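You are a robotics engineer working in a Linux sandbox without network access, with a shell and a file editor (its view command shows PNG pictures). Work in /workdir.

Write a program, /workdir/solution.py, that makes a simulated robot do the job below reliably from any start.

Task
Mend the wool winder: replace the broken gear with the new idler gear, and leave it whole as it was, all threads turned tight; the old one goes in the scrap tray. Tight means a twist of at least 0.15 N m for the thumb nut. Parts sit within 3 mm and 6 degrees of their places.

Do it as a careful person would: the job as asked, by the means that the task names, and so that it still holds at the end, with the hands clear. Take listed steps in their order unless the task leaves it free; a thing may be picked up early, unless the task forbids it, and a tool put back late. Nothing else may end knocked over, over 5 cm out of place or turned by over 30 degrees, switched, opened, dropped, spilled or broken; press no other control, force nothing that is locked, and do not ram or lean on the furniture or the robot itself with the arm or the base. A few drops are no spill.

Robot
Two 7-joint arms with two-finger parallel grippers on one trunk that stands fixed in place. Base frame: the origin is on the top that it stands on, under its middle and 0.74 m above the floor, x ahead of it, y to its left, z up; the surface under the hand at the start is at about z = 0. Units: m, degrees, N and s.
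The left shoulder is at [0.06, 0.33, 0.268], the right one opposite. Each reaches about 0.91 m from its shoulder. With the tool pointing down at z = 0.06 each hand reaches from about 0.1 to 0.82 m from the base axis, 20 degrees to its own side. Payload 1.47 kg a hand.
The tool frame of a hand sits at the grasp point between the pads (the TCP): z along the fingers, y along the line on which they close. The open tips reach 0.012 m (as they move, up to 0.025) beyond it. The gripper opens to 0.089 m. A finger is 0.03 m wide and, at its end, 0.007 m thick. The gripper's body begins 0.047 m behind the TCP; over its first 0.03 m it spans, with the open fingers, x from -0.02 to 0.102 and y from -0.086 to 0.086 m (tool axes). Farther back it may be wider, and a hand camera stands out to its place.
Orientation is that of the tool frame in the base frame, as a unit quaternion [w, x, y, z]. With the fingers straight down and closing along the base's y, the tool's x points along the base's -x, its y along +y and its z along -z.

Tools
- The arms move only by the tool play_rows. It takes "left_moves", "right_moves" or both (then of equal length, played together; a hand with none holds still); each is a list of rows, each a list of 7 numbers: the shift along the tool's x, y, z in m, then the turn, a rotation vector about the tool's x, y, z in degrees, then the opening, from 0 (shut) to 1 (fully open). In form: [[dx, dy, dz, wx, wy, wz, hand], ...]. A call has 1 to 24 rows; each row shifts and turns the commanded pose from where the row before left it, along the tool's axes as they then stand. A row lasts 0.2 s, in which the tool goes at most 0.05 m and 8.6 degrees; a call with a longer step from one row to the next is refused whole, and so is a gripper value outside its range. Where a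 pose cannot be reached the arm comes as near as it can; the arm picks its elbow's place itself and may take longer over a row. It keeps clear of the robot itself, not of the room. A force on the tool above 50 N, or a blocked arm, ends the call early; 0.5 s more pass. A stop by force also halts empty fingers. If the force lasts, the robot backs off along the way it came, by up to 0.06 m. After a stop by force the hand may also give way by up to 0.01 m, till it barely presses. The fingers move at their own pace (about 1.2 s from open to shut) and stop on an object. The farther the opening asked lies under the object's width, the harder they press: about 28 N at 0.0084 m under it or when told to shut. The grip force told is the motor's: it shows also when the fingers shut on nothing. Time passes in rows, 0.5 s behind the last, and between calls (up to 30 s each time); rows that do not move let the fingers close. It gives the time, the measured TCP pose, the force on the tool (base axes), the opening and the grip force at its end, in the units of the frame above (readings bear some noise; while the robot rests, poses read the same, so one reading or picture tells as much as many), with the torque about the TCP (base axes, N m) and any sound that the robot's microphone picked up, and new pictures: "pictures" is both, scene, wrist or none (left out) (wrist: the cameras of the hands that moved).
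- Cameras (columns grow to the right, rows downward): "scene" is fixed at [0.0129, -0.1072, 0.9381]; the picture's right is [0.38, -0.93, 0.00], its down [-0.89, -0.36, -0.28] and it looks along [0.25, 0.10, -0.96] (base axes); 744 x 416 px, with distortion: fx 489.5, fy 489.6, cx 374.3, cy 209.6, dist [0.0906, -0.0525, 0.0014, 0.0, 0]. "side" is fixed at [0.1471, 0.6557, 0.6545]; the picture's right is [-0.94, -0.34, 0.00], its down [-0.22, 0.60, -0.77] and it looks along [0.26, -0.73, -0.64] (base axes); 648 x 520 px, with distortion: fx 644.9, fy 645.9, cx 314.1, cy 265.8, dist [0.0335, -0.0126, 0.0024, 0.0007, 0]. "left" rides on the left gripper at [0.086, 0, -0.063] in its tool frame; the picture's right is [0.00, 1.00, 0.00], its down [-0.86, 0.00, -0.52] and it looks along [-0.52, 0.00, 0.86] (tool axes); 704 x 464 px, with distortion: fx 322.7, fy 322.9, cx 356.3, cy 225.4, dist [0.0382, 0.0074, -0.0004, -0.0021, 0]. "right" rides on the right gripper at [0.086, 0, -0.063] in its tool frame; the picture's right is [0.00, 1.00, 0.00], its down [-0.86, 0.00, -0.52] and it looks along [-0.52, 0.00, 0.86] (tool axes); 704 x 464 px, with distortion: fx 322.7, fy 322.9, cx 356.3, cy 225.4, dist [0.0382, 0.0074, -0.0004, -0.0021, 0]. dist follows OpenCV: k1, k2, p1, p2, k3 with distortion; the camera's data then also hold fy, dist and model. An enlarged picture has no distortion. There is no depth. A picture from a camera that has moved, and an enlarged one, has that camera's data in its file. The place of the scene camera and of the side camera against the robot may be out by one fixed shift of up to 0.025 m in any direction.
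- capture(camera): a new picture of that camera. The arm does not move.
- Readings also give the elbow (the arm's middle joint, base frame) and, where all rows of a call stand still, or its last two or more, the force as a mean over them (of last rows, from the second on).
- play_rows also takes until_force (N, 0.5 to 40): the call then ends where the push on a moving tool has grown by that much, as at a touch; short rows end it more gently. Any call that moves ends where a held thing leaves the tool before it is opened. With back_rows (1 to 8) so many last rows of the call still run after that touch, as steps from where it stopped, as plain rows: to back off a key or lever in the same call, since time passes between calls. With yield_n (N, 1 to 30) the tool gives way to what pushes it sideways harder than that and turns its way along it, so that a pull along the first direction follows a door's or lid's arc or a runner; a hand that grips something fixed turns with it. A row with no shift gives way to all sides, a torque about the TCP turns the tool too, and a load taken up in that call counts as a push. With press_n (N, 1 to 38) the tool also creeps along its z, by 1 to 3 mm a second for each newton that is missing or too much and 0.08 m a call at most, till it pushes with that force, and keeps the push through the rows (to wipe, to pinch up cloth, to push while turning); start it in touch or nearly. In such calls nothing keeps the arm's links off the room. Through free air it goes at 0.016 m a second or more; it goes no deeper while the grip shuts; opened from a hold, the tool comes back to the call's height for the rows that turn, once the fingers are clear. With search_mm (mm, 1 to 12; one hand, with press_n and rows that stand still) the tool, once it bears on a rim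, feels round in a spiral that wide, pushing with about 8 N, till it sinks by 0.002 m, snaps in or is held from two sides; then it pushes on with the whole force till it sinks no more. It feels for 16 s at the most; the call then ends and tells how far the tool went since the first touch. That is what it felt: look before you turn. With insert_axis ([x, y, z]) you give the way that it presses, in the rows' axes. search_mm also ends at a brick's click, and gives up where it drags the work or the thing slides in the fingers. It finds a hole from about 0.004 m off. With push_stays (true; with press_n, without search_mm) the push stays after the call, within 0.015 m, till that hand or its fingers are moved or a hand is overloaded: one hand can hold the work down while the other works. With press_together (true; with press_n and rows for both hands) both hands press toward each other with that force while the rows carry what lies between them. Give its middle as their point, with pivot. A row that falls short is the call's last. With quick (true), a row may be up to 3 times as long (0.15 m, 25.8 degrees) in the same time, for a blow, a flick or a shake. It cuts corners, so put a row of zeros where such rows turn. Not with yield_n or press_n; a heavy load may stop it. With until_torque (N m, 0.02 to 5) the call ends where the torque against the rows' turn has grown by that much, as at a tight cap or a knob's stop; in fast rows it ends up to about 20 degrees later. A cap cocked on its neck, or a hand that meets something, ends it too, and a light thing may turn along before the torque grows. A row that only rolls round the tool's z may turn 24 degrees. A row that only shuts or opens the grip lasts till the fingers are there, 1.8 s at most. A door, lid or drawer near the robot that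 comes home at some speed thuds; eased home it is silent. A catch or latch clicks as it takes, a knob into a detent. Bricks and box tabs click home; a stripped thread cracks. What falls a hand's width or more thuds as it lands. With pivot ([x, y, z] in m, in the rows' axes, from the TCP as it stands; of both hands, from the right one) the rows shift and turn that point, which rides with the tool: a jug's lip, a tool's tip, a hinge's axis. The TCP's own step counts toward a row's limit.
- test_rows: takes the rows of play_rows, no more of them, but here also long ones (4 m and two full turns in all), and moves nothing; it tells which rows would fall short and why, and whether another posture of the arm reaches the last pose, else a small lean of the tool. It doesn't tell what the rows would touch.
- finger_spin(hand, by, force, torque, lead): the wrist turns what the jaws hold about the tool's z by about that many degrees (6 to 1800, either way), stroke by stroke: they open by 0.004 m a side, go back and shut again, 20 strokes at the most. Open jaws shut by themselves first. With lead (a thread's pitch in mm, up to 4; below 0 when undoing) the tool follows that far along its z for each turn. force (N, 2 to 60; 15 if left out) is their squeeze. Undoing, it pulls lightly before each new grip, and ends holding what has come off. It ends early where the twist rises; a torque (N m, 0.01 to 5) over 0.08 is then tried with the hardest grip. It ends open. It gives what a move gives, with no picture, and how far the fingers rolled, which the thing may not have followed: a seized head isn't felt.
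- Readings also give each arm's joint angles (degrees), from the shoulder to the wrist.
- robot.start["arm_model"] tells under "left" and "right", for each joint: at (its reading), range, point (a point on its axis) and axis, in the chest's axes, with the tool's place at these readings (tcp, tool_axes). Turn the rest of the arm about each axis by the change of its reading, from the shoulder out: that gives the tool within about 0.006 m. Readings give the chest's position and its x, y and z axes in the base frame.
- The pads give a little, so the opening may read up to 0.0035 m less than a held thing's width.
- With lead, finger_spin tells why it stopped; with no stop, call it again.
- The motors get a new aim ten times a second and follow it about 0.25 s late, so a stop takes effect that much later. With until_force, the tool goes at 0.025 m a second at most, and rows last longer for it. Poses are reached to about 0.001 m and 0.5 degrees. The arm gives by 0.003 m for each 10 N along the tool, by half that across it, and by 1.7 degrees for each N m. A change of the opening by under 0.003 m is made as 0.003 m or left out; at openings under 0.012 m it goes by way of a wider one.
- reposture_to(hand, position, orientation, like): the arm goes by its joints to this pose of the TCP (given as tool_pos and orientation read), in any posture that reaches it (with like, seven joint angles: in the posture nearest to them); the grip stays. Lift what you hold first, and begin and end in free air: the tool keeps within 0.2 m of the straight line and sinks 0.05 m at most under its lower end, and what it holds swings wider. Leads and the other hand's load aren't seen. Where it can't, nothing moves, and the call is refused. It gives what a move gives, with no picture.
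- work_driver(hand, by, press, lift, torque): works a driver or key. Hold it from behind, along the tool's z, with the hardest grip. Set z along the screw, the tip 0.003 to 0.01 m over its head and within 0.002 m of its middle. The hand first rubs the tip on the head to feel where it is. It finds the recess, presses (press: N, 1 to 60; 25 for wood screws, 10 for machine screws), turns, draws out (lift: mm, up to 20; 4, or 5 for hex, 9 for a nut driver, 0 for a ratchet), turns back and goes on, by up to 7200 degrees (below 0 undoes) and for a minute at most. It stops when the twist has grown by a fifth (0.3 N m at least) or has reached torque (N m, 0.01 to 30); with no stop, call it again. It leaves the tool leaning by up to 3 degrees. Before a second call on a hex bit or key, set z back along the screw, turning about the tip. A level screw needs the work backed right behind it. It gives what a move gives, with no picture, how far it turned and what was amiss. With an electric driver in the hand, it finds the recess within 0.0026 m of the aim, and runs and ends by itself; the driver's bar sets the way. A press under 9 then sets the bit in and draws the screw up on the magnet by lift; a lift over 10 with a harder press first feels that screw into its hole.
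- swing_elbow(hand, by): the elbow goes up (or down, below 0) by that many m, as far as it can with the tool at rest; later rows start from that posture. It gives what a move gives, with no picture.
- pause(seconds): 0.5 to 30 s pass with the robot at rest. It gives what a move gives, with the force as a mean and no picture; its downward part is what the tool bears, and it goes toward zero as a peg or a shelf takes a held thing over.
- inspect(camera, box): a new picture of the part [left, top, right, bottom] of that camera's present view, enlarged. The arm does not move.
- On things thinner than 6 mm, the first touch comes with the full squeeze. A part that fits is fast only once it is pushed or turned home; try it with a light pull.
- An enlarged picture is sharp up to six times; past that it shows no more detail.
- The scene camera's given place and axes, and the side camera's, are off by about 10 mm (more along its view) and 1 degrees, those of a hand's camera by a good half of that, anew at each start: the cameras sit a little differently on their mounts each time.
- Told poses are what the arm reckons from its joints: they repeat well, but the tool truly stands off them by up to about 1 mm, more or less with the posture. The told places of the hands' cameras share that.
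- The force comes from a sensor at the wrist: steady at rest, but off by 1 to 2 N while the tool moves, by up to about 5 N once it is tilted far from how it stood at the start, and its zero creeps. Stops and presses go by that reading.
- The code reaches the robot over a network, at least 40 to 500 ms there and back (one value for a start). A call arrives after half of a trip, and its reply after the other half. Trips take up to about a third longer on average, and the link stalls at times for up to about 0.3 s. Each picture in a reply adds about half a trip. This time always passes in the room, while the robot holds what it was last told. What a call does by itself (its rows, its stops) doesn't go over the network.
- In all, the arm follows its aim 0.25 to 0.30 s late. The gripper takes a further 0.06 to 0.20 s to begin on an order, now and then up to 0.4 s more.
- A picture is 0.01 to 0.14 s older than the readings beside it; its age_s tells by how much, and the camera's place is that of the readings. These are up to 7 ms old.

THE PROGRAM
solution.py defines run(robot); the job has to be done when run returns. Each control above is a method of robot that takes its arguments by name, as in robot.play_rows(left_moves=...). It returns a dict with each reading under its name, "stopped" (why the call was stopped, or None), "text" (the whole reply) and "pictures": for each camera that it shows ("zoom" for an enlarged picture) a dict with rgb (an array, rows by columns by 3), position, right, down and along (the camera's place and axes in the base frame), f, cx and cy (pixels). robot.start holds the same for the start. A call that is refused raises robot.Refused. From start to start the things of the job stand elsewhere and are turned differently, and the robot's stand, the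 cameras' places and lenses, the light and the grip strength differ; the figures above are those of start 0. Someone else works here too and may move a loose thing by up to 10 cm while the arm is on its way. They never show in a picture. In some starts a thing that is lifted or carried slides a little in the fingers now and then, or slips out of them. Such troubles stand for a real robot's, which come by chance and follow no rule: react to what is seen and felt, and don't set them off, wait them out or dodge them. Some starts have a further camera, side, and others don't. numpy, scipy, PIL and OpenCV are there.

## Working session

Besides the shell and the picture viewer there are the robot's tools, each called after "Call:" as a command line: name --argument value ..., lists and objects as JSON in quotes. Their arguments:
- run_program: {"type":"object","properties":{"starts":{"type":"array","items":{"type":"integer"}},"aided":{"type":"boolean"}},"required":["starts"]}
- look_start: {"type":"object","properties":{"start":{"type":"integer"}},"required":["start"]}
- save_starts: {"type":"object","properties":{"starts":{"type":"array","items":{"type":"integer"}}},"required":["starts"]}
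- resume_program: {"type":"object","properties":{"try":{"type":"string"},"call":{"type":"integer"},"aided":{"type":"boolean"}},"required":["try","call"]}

Start 0 reads:
t: 0.0
left_tool_pos: [0.3586, 0.1568, 0.3672]
left_orientation: [-0.001, 0.001, 1.0, 0.0]
left_ft_force: [0.0, 0.0, 0.0]
left_torque: [0.0, 0.0, 0.0]
left_grip_width: 0.0888
left_finger_force: 0.0
left_joint angles: [61.1, -27.9, -22.8, 118.0, -10.4, 88.1, -139.0]
left_elbow: [0.0318, 0.4231, 0.5501]
right_tool_pos: [0.3631, -0.1459, 0.3874]
right_orientation: [0.0, -0.002, 1.0, 0.001]
right_ft_force: [0.0, 0.0, 0.0]
right_torque: [0.0, 0.0, 0.0]
right_grip_width: 0.0888
right_finger_force: 0.2
right_joint angles: [63.9, -25.6, -24.1, 112.7, -10.1, 90.8, -138.4]
right_elbow: [0.043, -0.4139, 0.553]
chest position: [-0.0, -0.0001, 0.2681]
chest axes: [[1.0, 0.0, 0.0], [0.0, 1.0, 0.0], [0.0, 0.0, 1.0]]
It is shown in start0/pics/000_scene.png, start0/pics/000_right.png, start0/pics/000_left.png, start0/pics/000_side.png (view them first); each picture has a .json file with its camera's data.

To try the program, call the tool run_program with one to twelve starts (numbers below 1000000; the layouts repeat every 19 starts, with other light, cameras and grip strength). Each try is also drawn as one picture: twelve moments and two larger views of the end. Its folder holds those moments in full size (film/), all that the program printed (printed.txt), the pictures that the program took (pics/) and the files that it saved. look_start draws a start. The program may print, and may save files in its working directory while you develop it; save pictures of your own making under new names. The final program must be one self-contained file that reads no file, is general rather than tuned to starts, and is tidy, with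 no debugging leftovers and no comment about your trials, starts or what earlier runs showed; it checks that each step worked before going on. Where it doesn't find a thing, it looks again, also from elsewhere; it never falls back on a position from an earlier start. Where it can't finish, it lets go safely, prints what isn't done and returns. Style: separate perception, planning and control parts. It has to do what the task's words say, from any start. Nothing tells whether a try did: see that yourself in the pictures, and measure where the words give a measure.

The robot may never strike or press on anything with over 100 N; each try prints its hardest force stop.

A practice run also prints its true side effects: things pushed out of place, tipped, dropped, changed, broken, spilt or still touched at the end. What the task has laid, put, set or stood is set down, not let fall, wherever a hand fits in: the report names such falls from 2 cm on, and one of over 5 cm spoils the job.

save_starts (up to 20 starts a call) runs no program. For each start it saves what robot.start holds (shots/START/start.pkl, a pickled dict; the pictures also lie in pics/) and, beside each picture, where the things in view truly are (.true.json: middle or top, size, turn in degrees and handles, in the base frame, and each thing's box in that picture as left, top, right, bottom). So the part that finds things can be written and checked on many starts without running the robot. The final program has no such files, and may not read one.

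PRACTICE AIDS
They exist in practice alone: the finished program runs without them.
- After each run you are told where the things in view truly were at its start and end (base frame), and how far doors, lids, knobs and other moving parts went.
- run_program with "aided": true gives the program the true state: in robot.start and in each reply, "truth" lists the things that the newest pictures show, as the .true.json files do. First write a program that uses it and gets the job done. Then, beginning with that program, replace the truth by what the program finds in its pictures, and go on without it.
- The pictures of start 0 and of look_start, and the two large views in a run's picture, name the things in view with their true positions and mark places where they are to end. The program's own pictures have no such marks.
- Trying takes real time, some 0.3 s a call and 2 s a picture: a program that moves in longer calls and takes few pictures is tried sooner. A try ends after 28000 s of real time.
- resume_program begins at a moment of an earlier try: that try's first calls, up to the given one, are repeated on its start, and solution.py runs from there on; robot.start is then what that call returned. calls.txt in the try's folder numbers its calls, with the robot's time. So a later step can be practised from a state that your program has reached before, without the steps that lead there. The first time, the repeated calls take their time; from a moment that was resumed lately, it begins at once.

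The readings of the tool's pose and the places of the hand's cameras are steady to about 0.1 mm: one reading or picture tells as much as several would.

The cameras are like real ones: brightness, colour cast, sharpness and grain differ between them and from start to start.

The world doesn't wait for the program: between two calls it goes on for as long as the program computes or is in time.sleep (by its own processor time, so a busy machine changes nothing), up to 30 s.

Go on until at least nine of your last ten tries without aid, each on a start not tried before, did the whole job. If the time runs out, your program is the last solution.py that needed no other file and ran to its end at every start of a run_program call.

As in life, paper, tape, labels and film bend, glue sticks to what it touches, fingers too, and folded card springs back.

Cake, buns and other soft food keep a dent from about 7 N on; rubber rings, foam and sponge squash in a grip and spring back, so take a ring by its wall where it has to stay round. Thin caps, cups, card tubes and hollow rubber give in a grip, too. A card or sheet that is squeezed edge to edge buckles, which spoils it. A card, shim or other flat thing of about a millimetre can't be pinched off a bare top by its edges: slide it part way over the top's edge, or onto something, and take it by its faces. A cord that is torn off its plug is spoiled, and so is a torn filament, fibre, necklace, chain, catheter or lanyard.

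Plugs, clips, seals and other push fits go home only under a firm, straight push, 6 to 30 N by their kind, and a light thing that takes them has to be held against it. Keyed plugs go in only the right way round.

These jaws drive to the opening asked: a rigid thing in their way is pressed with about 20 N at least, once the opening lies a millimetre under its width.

```bash
cd /workdir; ls -laR . | head -50; cat start0/pics/*.json; nproc; free -g; python3 -V; pip list 2>/dev/null | head -80
```

```text
.:
total 16
drwxr-xr-x  4 agent agent 4096 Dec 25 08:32 .
drwxr-xr-x 22 root  root  4096 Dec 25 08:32 ..
drwxr-xr-x  2 agent agent 4096 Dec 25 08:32 pics
drwxr-xr-x  3 agent agent 4096 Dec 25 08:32 start0

./pics:
total 8
drwxr-xr-x 2 agent agent 4096 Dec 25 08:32 .
drwxr-xr-x 4 agent agent 4096 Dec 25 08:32 ..

./start0:
total 12
drwxr-xr-x 3 agent agent 4096 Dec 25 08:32 .
drwxr-xr-x 4 agent agent 4096 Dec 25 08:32 ..
drwxr-xr-x 2 agent agent 4096 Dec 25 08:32 pics

./start0/pics:
total 1764
drwxr-xr-x 2 agent agent   4096 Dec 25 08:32 .
drwxr-xr-x 3 agent agent   4096 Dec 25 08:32 ..
-rw-r--r-- 1 agent agent    272 Jan  1  1970 000_left.json
-rw-r--r-- 1 agent agent 448946 Jan  1  1970 000_left.png
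-rw-r--r-- 1 agent agent    273 Jan  1  1970 000_right.json
-rw-r--r-- 1 agent agent 441012 Jan  1  1970 000_right.png
-rw-r--r-- 1 agent agent    274 Jan  1  1970 000_scene.json
-rw-r--r-- 1 agent agent 402291 Jan  1  1970 000_scene.png
-rw-r--r-- 1 agent agent    277 Jan  1  1970 000_side.json
-rw-r--r-- 1 agent agent 480053 Jan  1  1970 000_side.png
{"position": [0.2733, 0.1566, 0.4305], "right": [0.0008, 1.0, 0.0005], "down": [0.8567, -0.0009, 0.5158], "along": [0.5158, -0.0, -0.8567], "f": 322.7, "cx": 356.3, "cy": 225.4, "fy": 322.9, "dist": [0.0382, 0.0074, -0.0004, -0.0021, 0], "model": "radial", "age_s": 0.015}{"position": [0.2759, -0.1467, 0.4515], "right": [-0.0034, 1.0, 0.0015], "down": [0.8563, 0.0022, 0.5165], "along": [0.5165, 0.003, -0.8563], "f": 322.7, "cx": 356.3, "cy": 225.4, "fy": 322.9, "dist": [0.0382, 0.0074, -0.0004, -0.0021, 0], "model": "radial", "age_s": 0.04}{"position": [0.0129, -0.1072, 0.9381], "right": [0.3785, -0.9256, 0.0], "down": [-0.8898, -0.3639, -0.2754], "along": [0.2549, 0.1042, -0.9613], "f": 489.5, "cx": 374.3, "cy": 209.6, "fy": 489.6, "dist": [0.0906, -0.0525, 0.0014, 0.0, 0], "model": "radial", "age_s": 0.063}{"position": [0.1471, 0.6557, 0.6545], "right": [-0.9402, -0.3405, 0.0], "down": [-0.2165, 0.5979, -0.7718], "along": [0.2628, -0.7256, -0.6359], "f": 644.9, "cx": 314.1, "cy": 265.8, "fy": 645.9, "dist": [0.0335, -0.0126, 0.0024, 0.0007, 0], "model": "radial", "age_s": 0.083}2
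               total        used        free      shared  buff/cache   available
Mem:               3           0           3           0           0           3
Swap:              0           0           0
Python 3.13.15
```

View /workdir/start0/pics/000_scene.png

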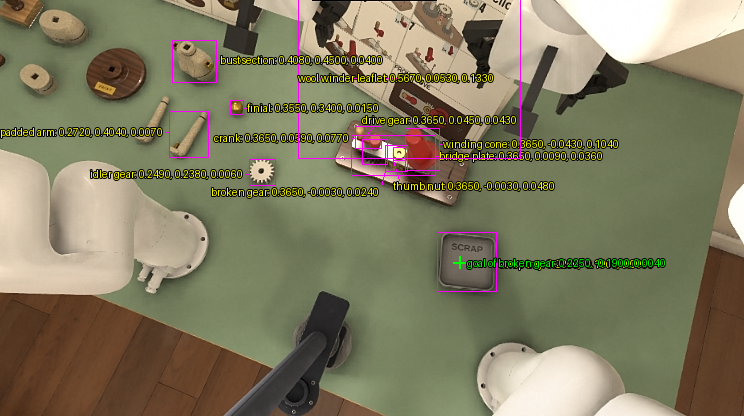

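View /workdir/start0/pics/000_right.png

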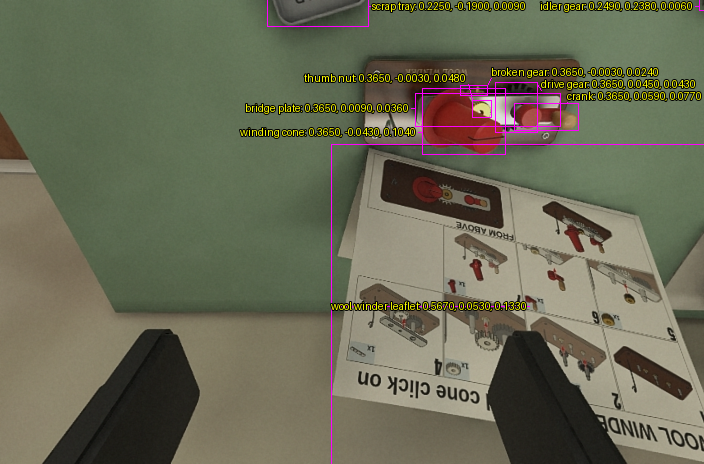

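View /workdir/start0/pics/000_left.png

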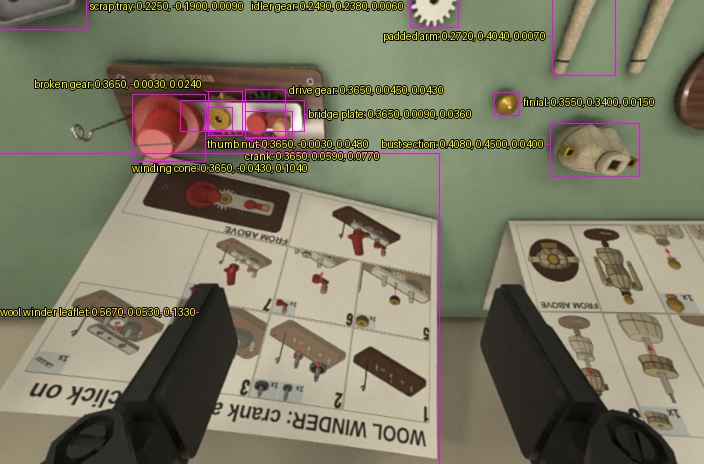

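View /workdir/start0/pics/000_side.png

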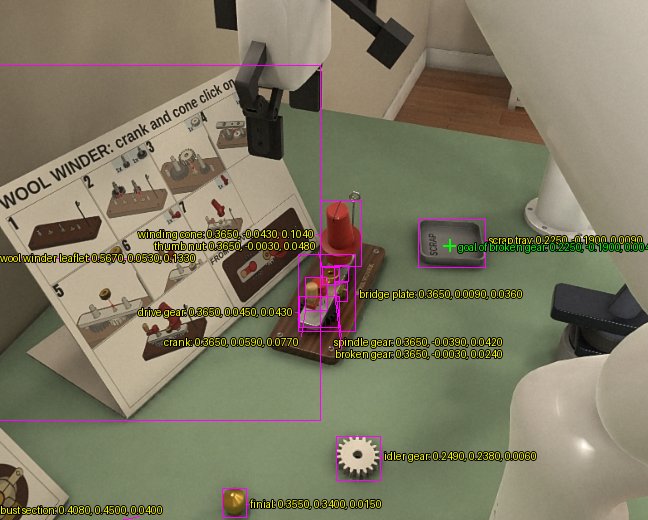

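Call:
save_starts --starts '[0,1,2,3,4,5,6,7,8,9,10,11,12,13,14,15,16,17,18]'

```text
shots/0: start.pkl, pics/000_scene.true.json, pics/000_right.true.json, pics/000_left.true.json, pics/000_side.true.json
shots/1: start.pkl, pics/000_scene.true.json, pics/000_right.true.json, pics/000_left.true.json, pics/000_side.true.json
shots/2: start.pkl, pics/000_scene.true.json, pics/000_right.true.json, pics/000_left.true.json, pics/000_side.true.json
shots/3: start.pkl, pics/000_scene.true.json, pics/000_right.true.json, pics/000_left.true.json, pics/000_side.true.json
shots/4: start.pkl, pics/000_scene.true.json, pics/000_right.true.json, pics/000_left.true.json, pics/000_side.true.json
shots/5: start.pkl, pics/000_scene.true.json, pics/000_right.true.json, pics/000_left.true.json, pics/000_side.true.json
shots/6: start.pkl, pics/000_scene.true.json, pics/000_right.true.json, pics/000_left.true.json, pics/000_side.true.json
shots/7: start.pkl, pics/000_scene.true.json, pics/000_right.true.json, pics/000_left.true.json, pics/000_side.true.json
shots/8: start.pkl, pics/000_scene.true.json, pics/000_right.true.json, pics/000_left.true.json, pics/000_side.true.json
shots/9: start.pkl, pics/000_scene.true.json, pics/000_right.true.json, pics/000_left.true.json, pics/000_side.true.json
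shots/10: start.pkl, pics/000_scene.true.json, pics/000_right.true.json, pics/000_left.true.json, pics/000_side.true.json
shots/11: start.pkl, pics/000_scene.true.json, pics/000_right.true.json, pics/000_left.true.json, pics/000_side.true.json
shots/12: start.pkl, pics/000_scene.true.json, pics/000_right.true.json, pics/000_left.true.json, pics/000_side.true.json
shots/13: start.pkl, pics/000_scene.true.json, pics/000_right.true.json, pics/000_left.true.json, pics/000_side.true.json
shots/14: start.pkl, pics/000_scene.true.json, pics/000_right.true.json, pics/000_left.true.json, pics/000_side.true.json
shots/15: start.pkl, pics/000_scene.true.json, pics/000_right.true.json, pics/000_left.true.json, pics/000_side.true.json
shots/16: start.pkl, pics/000_scene.true.json, pics/000_right.true.json, pics/000_left.true.json, pics/000_side.true.json
shots/17: start.pkl, pics/000_scene.true.json, pics/000_right.true.json, pics/000_left.true.json, pics/000_side.true.json
shots/18: start.pkl, pics/000_scene.true.json, pics/000_right.true.json, pics/000_left.true.json, pics/000_side.true.json
```

```bash
cd /workdir; ls -la shots/0 shots/0/pics; cat shots/0/pics/000_scene.true.json; echo; cat shots/0/pics/000_side.true.json; python3 -c "
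import pickle
d=pickle.load(open('shots/0/start.pkl','rb'))
for k,v in d.items():
    if k=='pictures':
        for c,p in v.items(): print(c,{kk:(vv if kk!='rgb' else vv.shape) for kk,vv in p.items()})
    else: print(k,':',v)
"; python3 -c "import cv2,scipy,numpy,PIL;print(cv2.__version__,scipy.__version__,numpy.__version__,PIL.__version__)"; python3 -c "import matplotlib"; python3 -c "import torch"; python3 -c "import sklearn"; which gcc g++ cc
```

```text
shots/0:
total 3828
drwxr-xr-x  3 agent agent    4096 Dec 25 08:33 .
drwxr-xr-x 21 agent agent    4096 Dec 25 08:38 ..
drwxr-xr-x  2 agent agent    4096 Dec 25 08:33 pics
-rw-r--r--  1 agent agent 3904822 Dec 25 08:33 start.pkl

shots/0/pics:
total 1768
drwxr-xr-x 2 agent agent   4096 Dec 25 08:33 .
drwxr-xr-x 3 agent agent   4096 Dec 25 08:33 ..
-rw-r--r-- 1 agent agent    272 Jan  1  1970 000_left.json
-rw-r--r-- 1 agent agent 437547 Jan  1  1970 000_left.png
-rw-r--r-- 1 agent agent   2301 Jan  1  1970 000_left.true.json
-rw-r--r-- 1 agent agent    273 Jan  1  1970 000_right.json
-rw-r--r-- 1 agent agent 444516 Jan  1  1970 000_right.png
-rw-r--r-- 1 agent agent   2215 Jan  1  1970 000_right.true.json
-rw-r--r-- 1 agent agent    274 Jan  1  1970 000_scene.json
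-rw-r--r-- 1 agent agent 399982 Jan  1  1970 000_scene.png
-rw-r--r-- 1 agent agent   2306 Jan  1  1970 000_scene.true.json
-rw-r--r-- 1 agent agent    277 Jan  1  1970 000_side.json
-rw-r--r-- 1 agent agent 479788 Jan  1  1970 000_side.png
-rw-r--r-- 1 agent agent   2308 Jan  1  1970 000_side.true.json
{"time_s": 0.0, "things": [{"name": "drive gear", "centre": [0.365, 0.045, 0.043], "size": [0.054, 0.054, 0.05], "yaw": -90.0, "tilt": 0, "foot_top_z": [0.018, 0.068], "box": [362, 139, 387, 164]}, {"name": "spindle gear", "centre": [0.365, -0.039, 0.042], "size": [0.03, 0.028, 0.048], "yaw": -90.0, "tilt": 0, "foot_top_z": [0.018, 0.066]}, {"name": "idler gear", "centre": [0.249, 0.238, 0.006], "size": [0.049, 0.05, 0.012], "yaw": 18.0, "tilt": 0, "foot_top_z": [0.0, 0.012], "box": [249, 159, 275, 185]}, {"name": "bridge plate", "centre": [0.365, 0.009, 0.036], "size": [0.162, 0.032, 0.009], "yaw": -90.0, "tilt": 0, "foot_top_z": [0.032, 0.041], "box": [351, 135, 435, 175]}, {"name": "thumb nut", "centre": [0.365, -0.003, 0.048], "size": [0.024, 0.024, 0.014], "yaw": -90.0, "tilt": 0, "foot_top_z": [0.041, 0.055], "box": [393, 147, 405, 160]}, {"name": "crank", "centre": [0.365, 0.059, 0.077], "size": [0.049, 0.022, 0.038], "yaw": -90.0, "tilt": 0, "foot_top_z": [0.058, 0.096], "box": [355, 126, 381, 148]}, {"name": "winding cone", "centre": [0.365, -0.043, 0.104], "size": [0.064, 0.06, 0.096], "yaw": -90.0, "tilt": 0, "foot_top_z": [0.056, 0.152], "box": [405, 128, 439, 170]}, {"name": "broken gear", "centre": [0.365, -0.003, 0.024], "size": [0.049, 0.05, 0.012], "yaw": -90.0, "tilt": 0, "foot_top_z": [0.018, 0.03], "box": [385, 145, 407, 171]}, {"name": "dish", "top": [0.225, -0.19, 0.004], "size": [0.094, 0.094], "yaw": -75.0}, {"name": "wool winder leaflet", "centre":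 [0.567, 0.053, 0.133], "size": [0.42, 0.193, 0.265], "yaw": -104.0, "tilt": 0, "foot_top_z": [0.0, 0.265], "box": [298, -1, 520, 158]}, {"name": "finial", "centre": [0.355, 0.34, 0.015], "size": [0.025, 0.025, 0.029], "yaw": -180.0, "tilt": 0, "foot_top_z": [0.0, 0.029], "box": [230, 100, 243, 114]}, {"name": "scrap tray", "centre": [0.225, -0.19, 0.009], "size": [0.1, 0.1, 0.018], "yaw": -75.0, "tilt": 0, "foot_top_z": [0.0, 0.018], "box": [437, 232, 496, 291]}, {"name": "padded arm", "centre": [0.272, 0.404, 0.007], "size": [0.029, 0.018, 0.103], "yaw": -93.0, "tilt": 88, "foot_top_z": [-0.005, 0.02], "box": [169, 111, 208, 157]}, {"name": "bust section", "centre": [0.408, 0.45, 0.04], "size": [0.089, 0.056, 0.08], "yaw": -100.0, "tilt": 0, "foot_top_z": [0.0, 0.08], "box": [172, 40, 216, 82]}]}
{"time_s": 0.0, "things": [{"name": "drive gear", "centre": [0.365, 0.045, 0.043], "size": [0.054, 0.054, 0.05], "yaw": -90.0, "tilt": 0, "foot_top_z": [0.018, 0.068], "box": [299, 296, 339, 327]}, {"name": "spindle gear", "centre": [0.365, -0.039, 0.042], "size": [0.03, 0.028, 0.048], "yaw": -90.0, "tilt": 0, "foot_top_z": [0.018, 0.066], "box": [334, 265, 348, 281]}, {"name": "idler gear", "centre": [0.249, 0.238, 0.006], "size": [0.049, 0.05, 0.012], "yaw": 18.0, "tilt": 0, "foot_top_z": [0.0, 0.012], "box": [336, 436, 380, 480]}, {"name": "bridge plate", "centre": [0.365, 0.009, 0.036], "size": [0.162, 0.032, 0.009], "yaw": -90.0, "tilt": 0, "foot_top_z": [0.032, 0.041], "box": [298, 254, 355, 331]}, {"name": "thumb nut", "centre": [0.365, -0.003, 0.048], "size": [0.024, 0.024, 0.014], "yaw": -90.0, "tilt": 0, "foot_top_z": [0.041, 0.055], "box": [322, 267, 339, 284]}, {"name": "crank", "centre": [0.365, 0.059, 0.077], "size": [0.049, 0.022, 0.038], "yaw": -90.0, "tilt": 0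, "foot_top_z": [0.058, 0.096], "box": [305, 277, 327, 310]}, {"name": "winding cone", "centre": [0.365, -0.043, 0.104], "size": [0.064, 0.06, 0.096], "yaw": -90.0, "tilt": 0, "foot_top_z": [0.056, 0.152], "box": [320, 200, 361, 266]}, {"name": "broken gear", "centre": [0.365, -0.003, 0.024], "size": [0.049, 0.05, 0.012], "yaw": -90.0, "tilt": 0, "foot_top_z": [0.018, 0.03], "box": [335, 282, 347, 301]}, {"name": "dish", "top": [0.225, -0.19, 0.004], "size": [0.094, 0.094], "yaw": -75.0}, {"name": "wool winder leaflet", "centre": [0.567, 0.053, 0.133], "size": [0.42, 0.193, 0.265], "yaw": -104.0, "tilt": 0, "foot_top_z": [0.0, 0.265], "box": [-21, 65, 320, 420]}, {"name": "finial", "centre": [0.355, 0.34, 0.015], "size": [0.025, 0.025, 0.029], "yaw": -180.0, "tilt": 0, "foot_top_z": [0.0, 0.029], "box": [222, 488, 246, 517]}, {"name": "scrap tray", "centre": [0.225, -0.19, 0.009], "size": [0.1, 0.1, 0.018], "yaw": -75.0, "tilt": 0, "foot_top_z": [0.0, 0.018], "box": [418, 219, 485, 267]}, {"name": "padded arm", "centre": [0.272, 0.404, 0.007], "size": [0.029, 0.018, 0.103], "yaw": -93.0, "tilt": 88, "foot_top_z": [-0.005, 0.02]}, {"name": "bust section", "centre": [0.408, 0.45, 0.04], "size": [0.089, 0.056, 0.08], "yaw": -100.0, "tilt": 0, "foot_top_z": [0.0, 0.08], "box": [116, 521, 162, 537]}]}stopped : None
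text : t: 0.0
left_tool_pos: [0.3586, 0.1568, 0.3672]
left_orientation: [-0.001, 0.001, 1.0, 0.0]
left_ft_force: [0.0, 0.0, 0.0]
left_torque: [0.0, 0.0, 0.0]
left_grip_width: 0.0888
left_finger_force: 0.0
left_joint angles: [61.1, -27.9, -22.8, 118.0, -10.4, 88.1, -139.0]
left_elbow: [0.0318, 0.4231, 0.5501]
right_tool_pos: [0.3631, -0.1459, 0.3874]
right_orientation: [0.0, -0.002, 1.0, 0.001]
right_ft_force: [0.0, 0.0, 0.0]
right_torque: [0.0, 0.0, 0.0]
right_grip_width: 0.0888
right_finger_force: 0.2
right_joint angles: [63.9, -25.6, -24.1, 112.7, -10.1, 90.8, -138.4]
right_elbow: [0.043, -0.4139, 0.553]
chest position: [-0.0, -0.0001, 0.2681]
chest axes: [[1.0, 0.0, 0.0], [0.0, 1.0, 0.0], [0.0, 0.0, 1.0]]
t : 0.0
left_tool_pos : [0.3586, 0.1568, 0.3672]
left_orientation : [-0.001, 0.001, 1.0, 0.0]
left_ft_force : [0.0, 0.0, 0.0]
left_torque : [0.0, 0.0, 0.0]
left_grip_width : 0.0888
left_finger_force : 0.0
left_joint angles : [61.1, -27.9, -22.8, 118.0, -10.4, 88.1, -139.0]
left_elbow : [0.0318, 0.4231, 0.5501]
right_tool_pos : [0.3631, -0.1459, 0.3874]
right_orientation : [0.0, -0.002, 1.0, 0.001]
right_ft_force : [0.0, 0.0, 0.0]
right_torque : [0.0, 0.0, 0.0]
right_grip_width : 0.0888
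right_finger_force : 0.2
right_joint angles : [63.9, -25.6, -24.1, 112.7, -10.1, 90.8, -138.4]
right_elbow : [0.043, -0.4139, 0.553]
chest position : [-0.0, -0.0001, 0.2681]
chest axes : [[1.0, 0.0, 0.0], [0.0, 1.0, 0.0], [0.0, 0.0, 1.0]]
scene {'position': array([ 0.0129, -0.1072,  0.9381]), 'right': array([ 0.3785, -0.9256,  0.    ]), 'down': array([-0.8898, -0.3639, -0.2754]), 'along': array([ 0.2549,  0.1042, -0.9613]), 'f': 489.5, 'cx': 374.3, 'cy': 209.6, 'fy': 489.6, 'dist': array([ 0.0906, -0.0525,  0.0014,  0.    ,  0.    ]), 'model': 'radial', 'age_s': 0.063, 'rgb': (416, 744, 3)}
right {'position': array([ 0.2759, -0.1467,  0.4515]), 'right': array([-0.0034,  1.    ,  0.0015]), 'down': array([0.8563, 0.0022, 0.5165]), 'along': array([ 0.5165,  0.003 , -0.8563]), 'f': 322.7, 'cx': 356.3, 'cy': 225.4, 'fy': 322.9, 'dist': array([ 0.0382,  0.0074, -0.0004, -0.0021,  0.    ]), 'model': 'radial', 'age_s': 0.04, 'rgb': (464, 704, 3)}
left {'position': array([0.2733, 0.1566, 0.4305]), 'right': array([8.e-04, 1.e+00, 5.e-04]), 'down': array([ 0.8567, -0.0009,  0.5158]), 'along': array([ 0.5158, -0.    , -0.8567]), 'f': 322.7, 'cx': 356.3, 'cy': 225.4, 'fy': 322.9, 'dist': array([ 0.0382,  0.0074, -0.0004, -0.0021,  0.    ]), 'model': 'radial', 'age_s': 0.015, 'rgb': (464, 704, 3)}
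side {'position': array([0.1471, 0.6557, 0.6545]), 'right': array([-0.9402, -0.3405,  0.    ]), 'down': array([-0.2165,  0.5979, -0.7718]), 'along': array([ 0.2628, -0.7256, -0.6359]), 'f': 644.9, 'cx': 314.1, 'cy': 265.8, 'fy': 645.9, 'dist': array([ 0.0335, -0.0126,  0.0024,  0.0007,  0.    ]), 'model': 'radial', 'age_s': 0.083, 'rgb': (520, 648, 3)}
arm_model : {'left': {'at': [61.09, -27.93, -22.83, 118.0, -10.45, 88.11, -139.04], 'range': [[-175.0, 175.0], [-116.0, 118.0], [-175.0, 175.0], [-3.0, 181.0], [-175.0, 175.0], [-95.0, 178.0], [-175.0, 175.0]], 'point': [[0.06, 0.33, 0.0], [0.06, 0.33, 0.0], [-0.0063, 0.4501, 0.2589], [0.0322, 0.4225, 0.2816], [0.3015, 0.2067, 0.3462], [0.3015, 0.2067, 0.3462], [0.3588, 0.1568, 0.2491]], 'axis': [[0.0, 0.0, -1.0], [0.8754, 0.4834, 0.0], [0.2264, -0.41, -0.8836], [0.6411, 0.7457, -0.1817], [-0.7538, 0.6563, 0.0337], [0.6566, 0.7542, -0.0006], [0.0009, -0.0001, 1.0]], 'slides': [False, False, False, False, False, False, False], 'tcp': [0.3586, 0.1568, 0.0993], 'tool_axes': [[-1.0, 0.0014, 0.0009], [0.0014, 1.0, 0.0001], [-0.0009, 0.0001, -1.0]]}, 'right': {'at': [63.93, -25.55, -24.13, 112.74, -10.11, 90.8, -138.38], 'range': [[-175.0, 175.0], [-116.0, 118.0], [-175.0, 175.0], [-3.0, 181.0], [-175.0, 175.0], [-95.0, 178.0], [-175.0, 175.0]], 'point': [[0.06, -0.33, 0.0], [0.06, -0.33, 0.0], [0.0045, -0.4435, 0.2644], [0.0427, -0.4141, 0.285], [0.3064, -0.1969, 0.3662], [0.3064, -0.1969, 0.3662], [0.3631, -0.1462, 0.2693]], 'axis': [[0.0, 0.0, 1.0], [-0.8982, 0.4395, 0.0], [-0.1896, -0.3874, 0.9022], [-0.6577, 0.7324, 0.1763], [0.7457, 0.6662, 0.0143], [-0.6663, 0.7457, 0.0009], [-0.0003, 0.0009, -1.0]], 'slides': [False, False, False, False, False, False, False], 'tcp': [0.363, -0.146, 0.1195], 'tool_axes': [[-1.0, -0.0027,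 0.0003], [-0.0027, 1.0, 0.0009], [-0.0003, 0.0009, -1.0]]}}
4.12.0 1.16.1 2.3.5 12.3.0Traceback (most recent call last):
  File "<string>", line 1, in <module>
    import matplotlib
ModuleNotFoundError: No module named 'matplotlib'
Traceback (most recent call last):
  File "<string>", line 1, in <module>
    import torch
ModuleNotFoundError: No module named 'torch'
Traceback (most recent call last):
  File "<string>", line 1, in <module>
    import sklearn
ModuleNotFoundError: No module named 'sklearn'
which: no gcc in (/usr/local/sbin:/usr/local/bin:/usr/sbin:/usr/bin:/sbin:/bin)
which: no g++ in (/usr/local/sbin:/usr/local/bin:/usr/sbin:/usr/bin:/sbin:/bin)
which: no cc in (/usr/local/sbin:/usr/local/bin:/usr/sbin:/usr/bin:/sbin:/bin)
```

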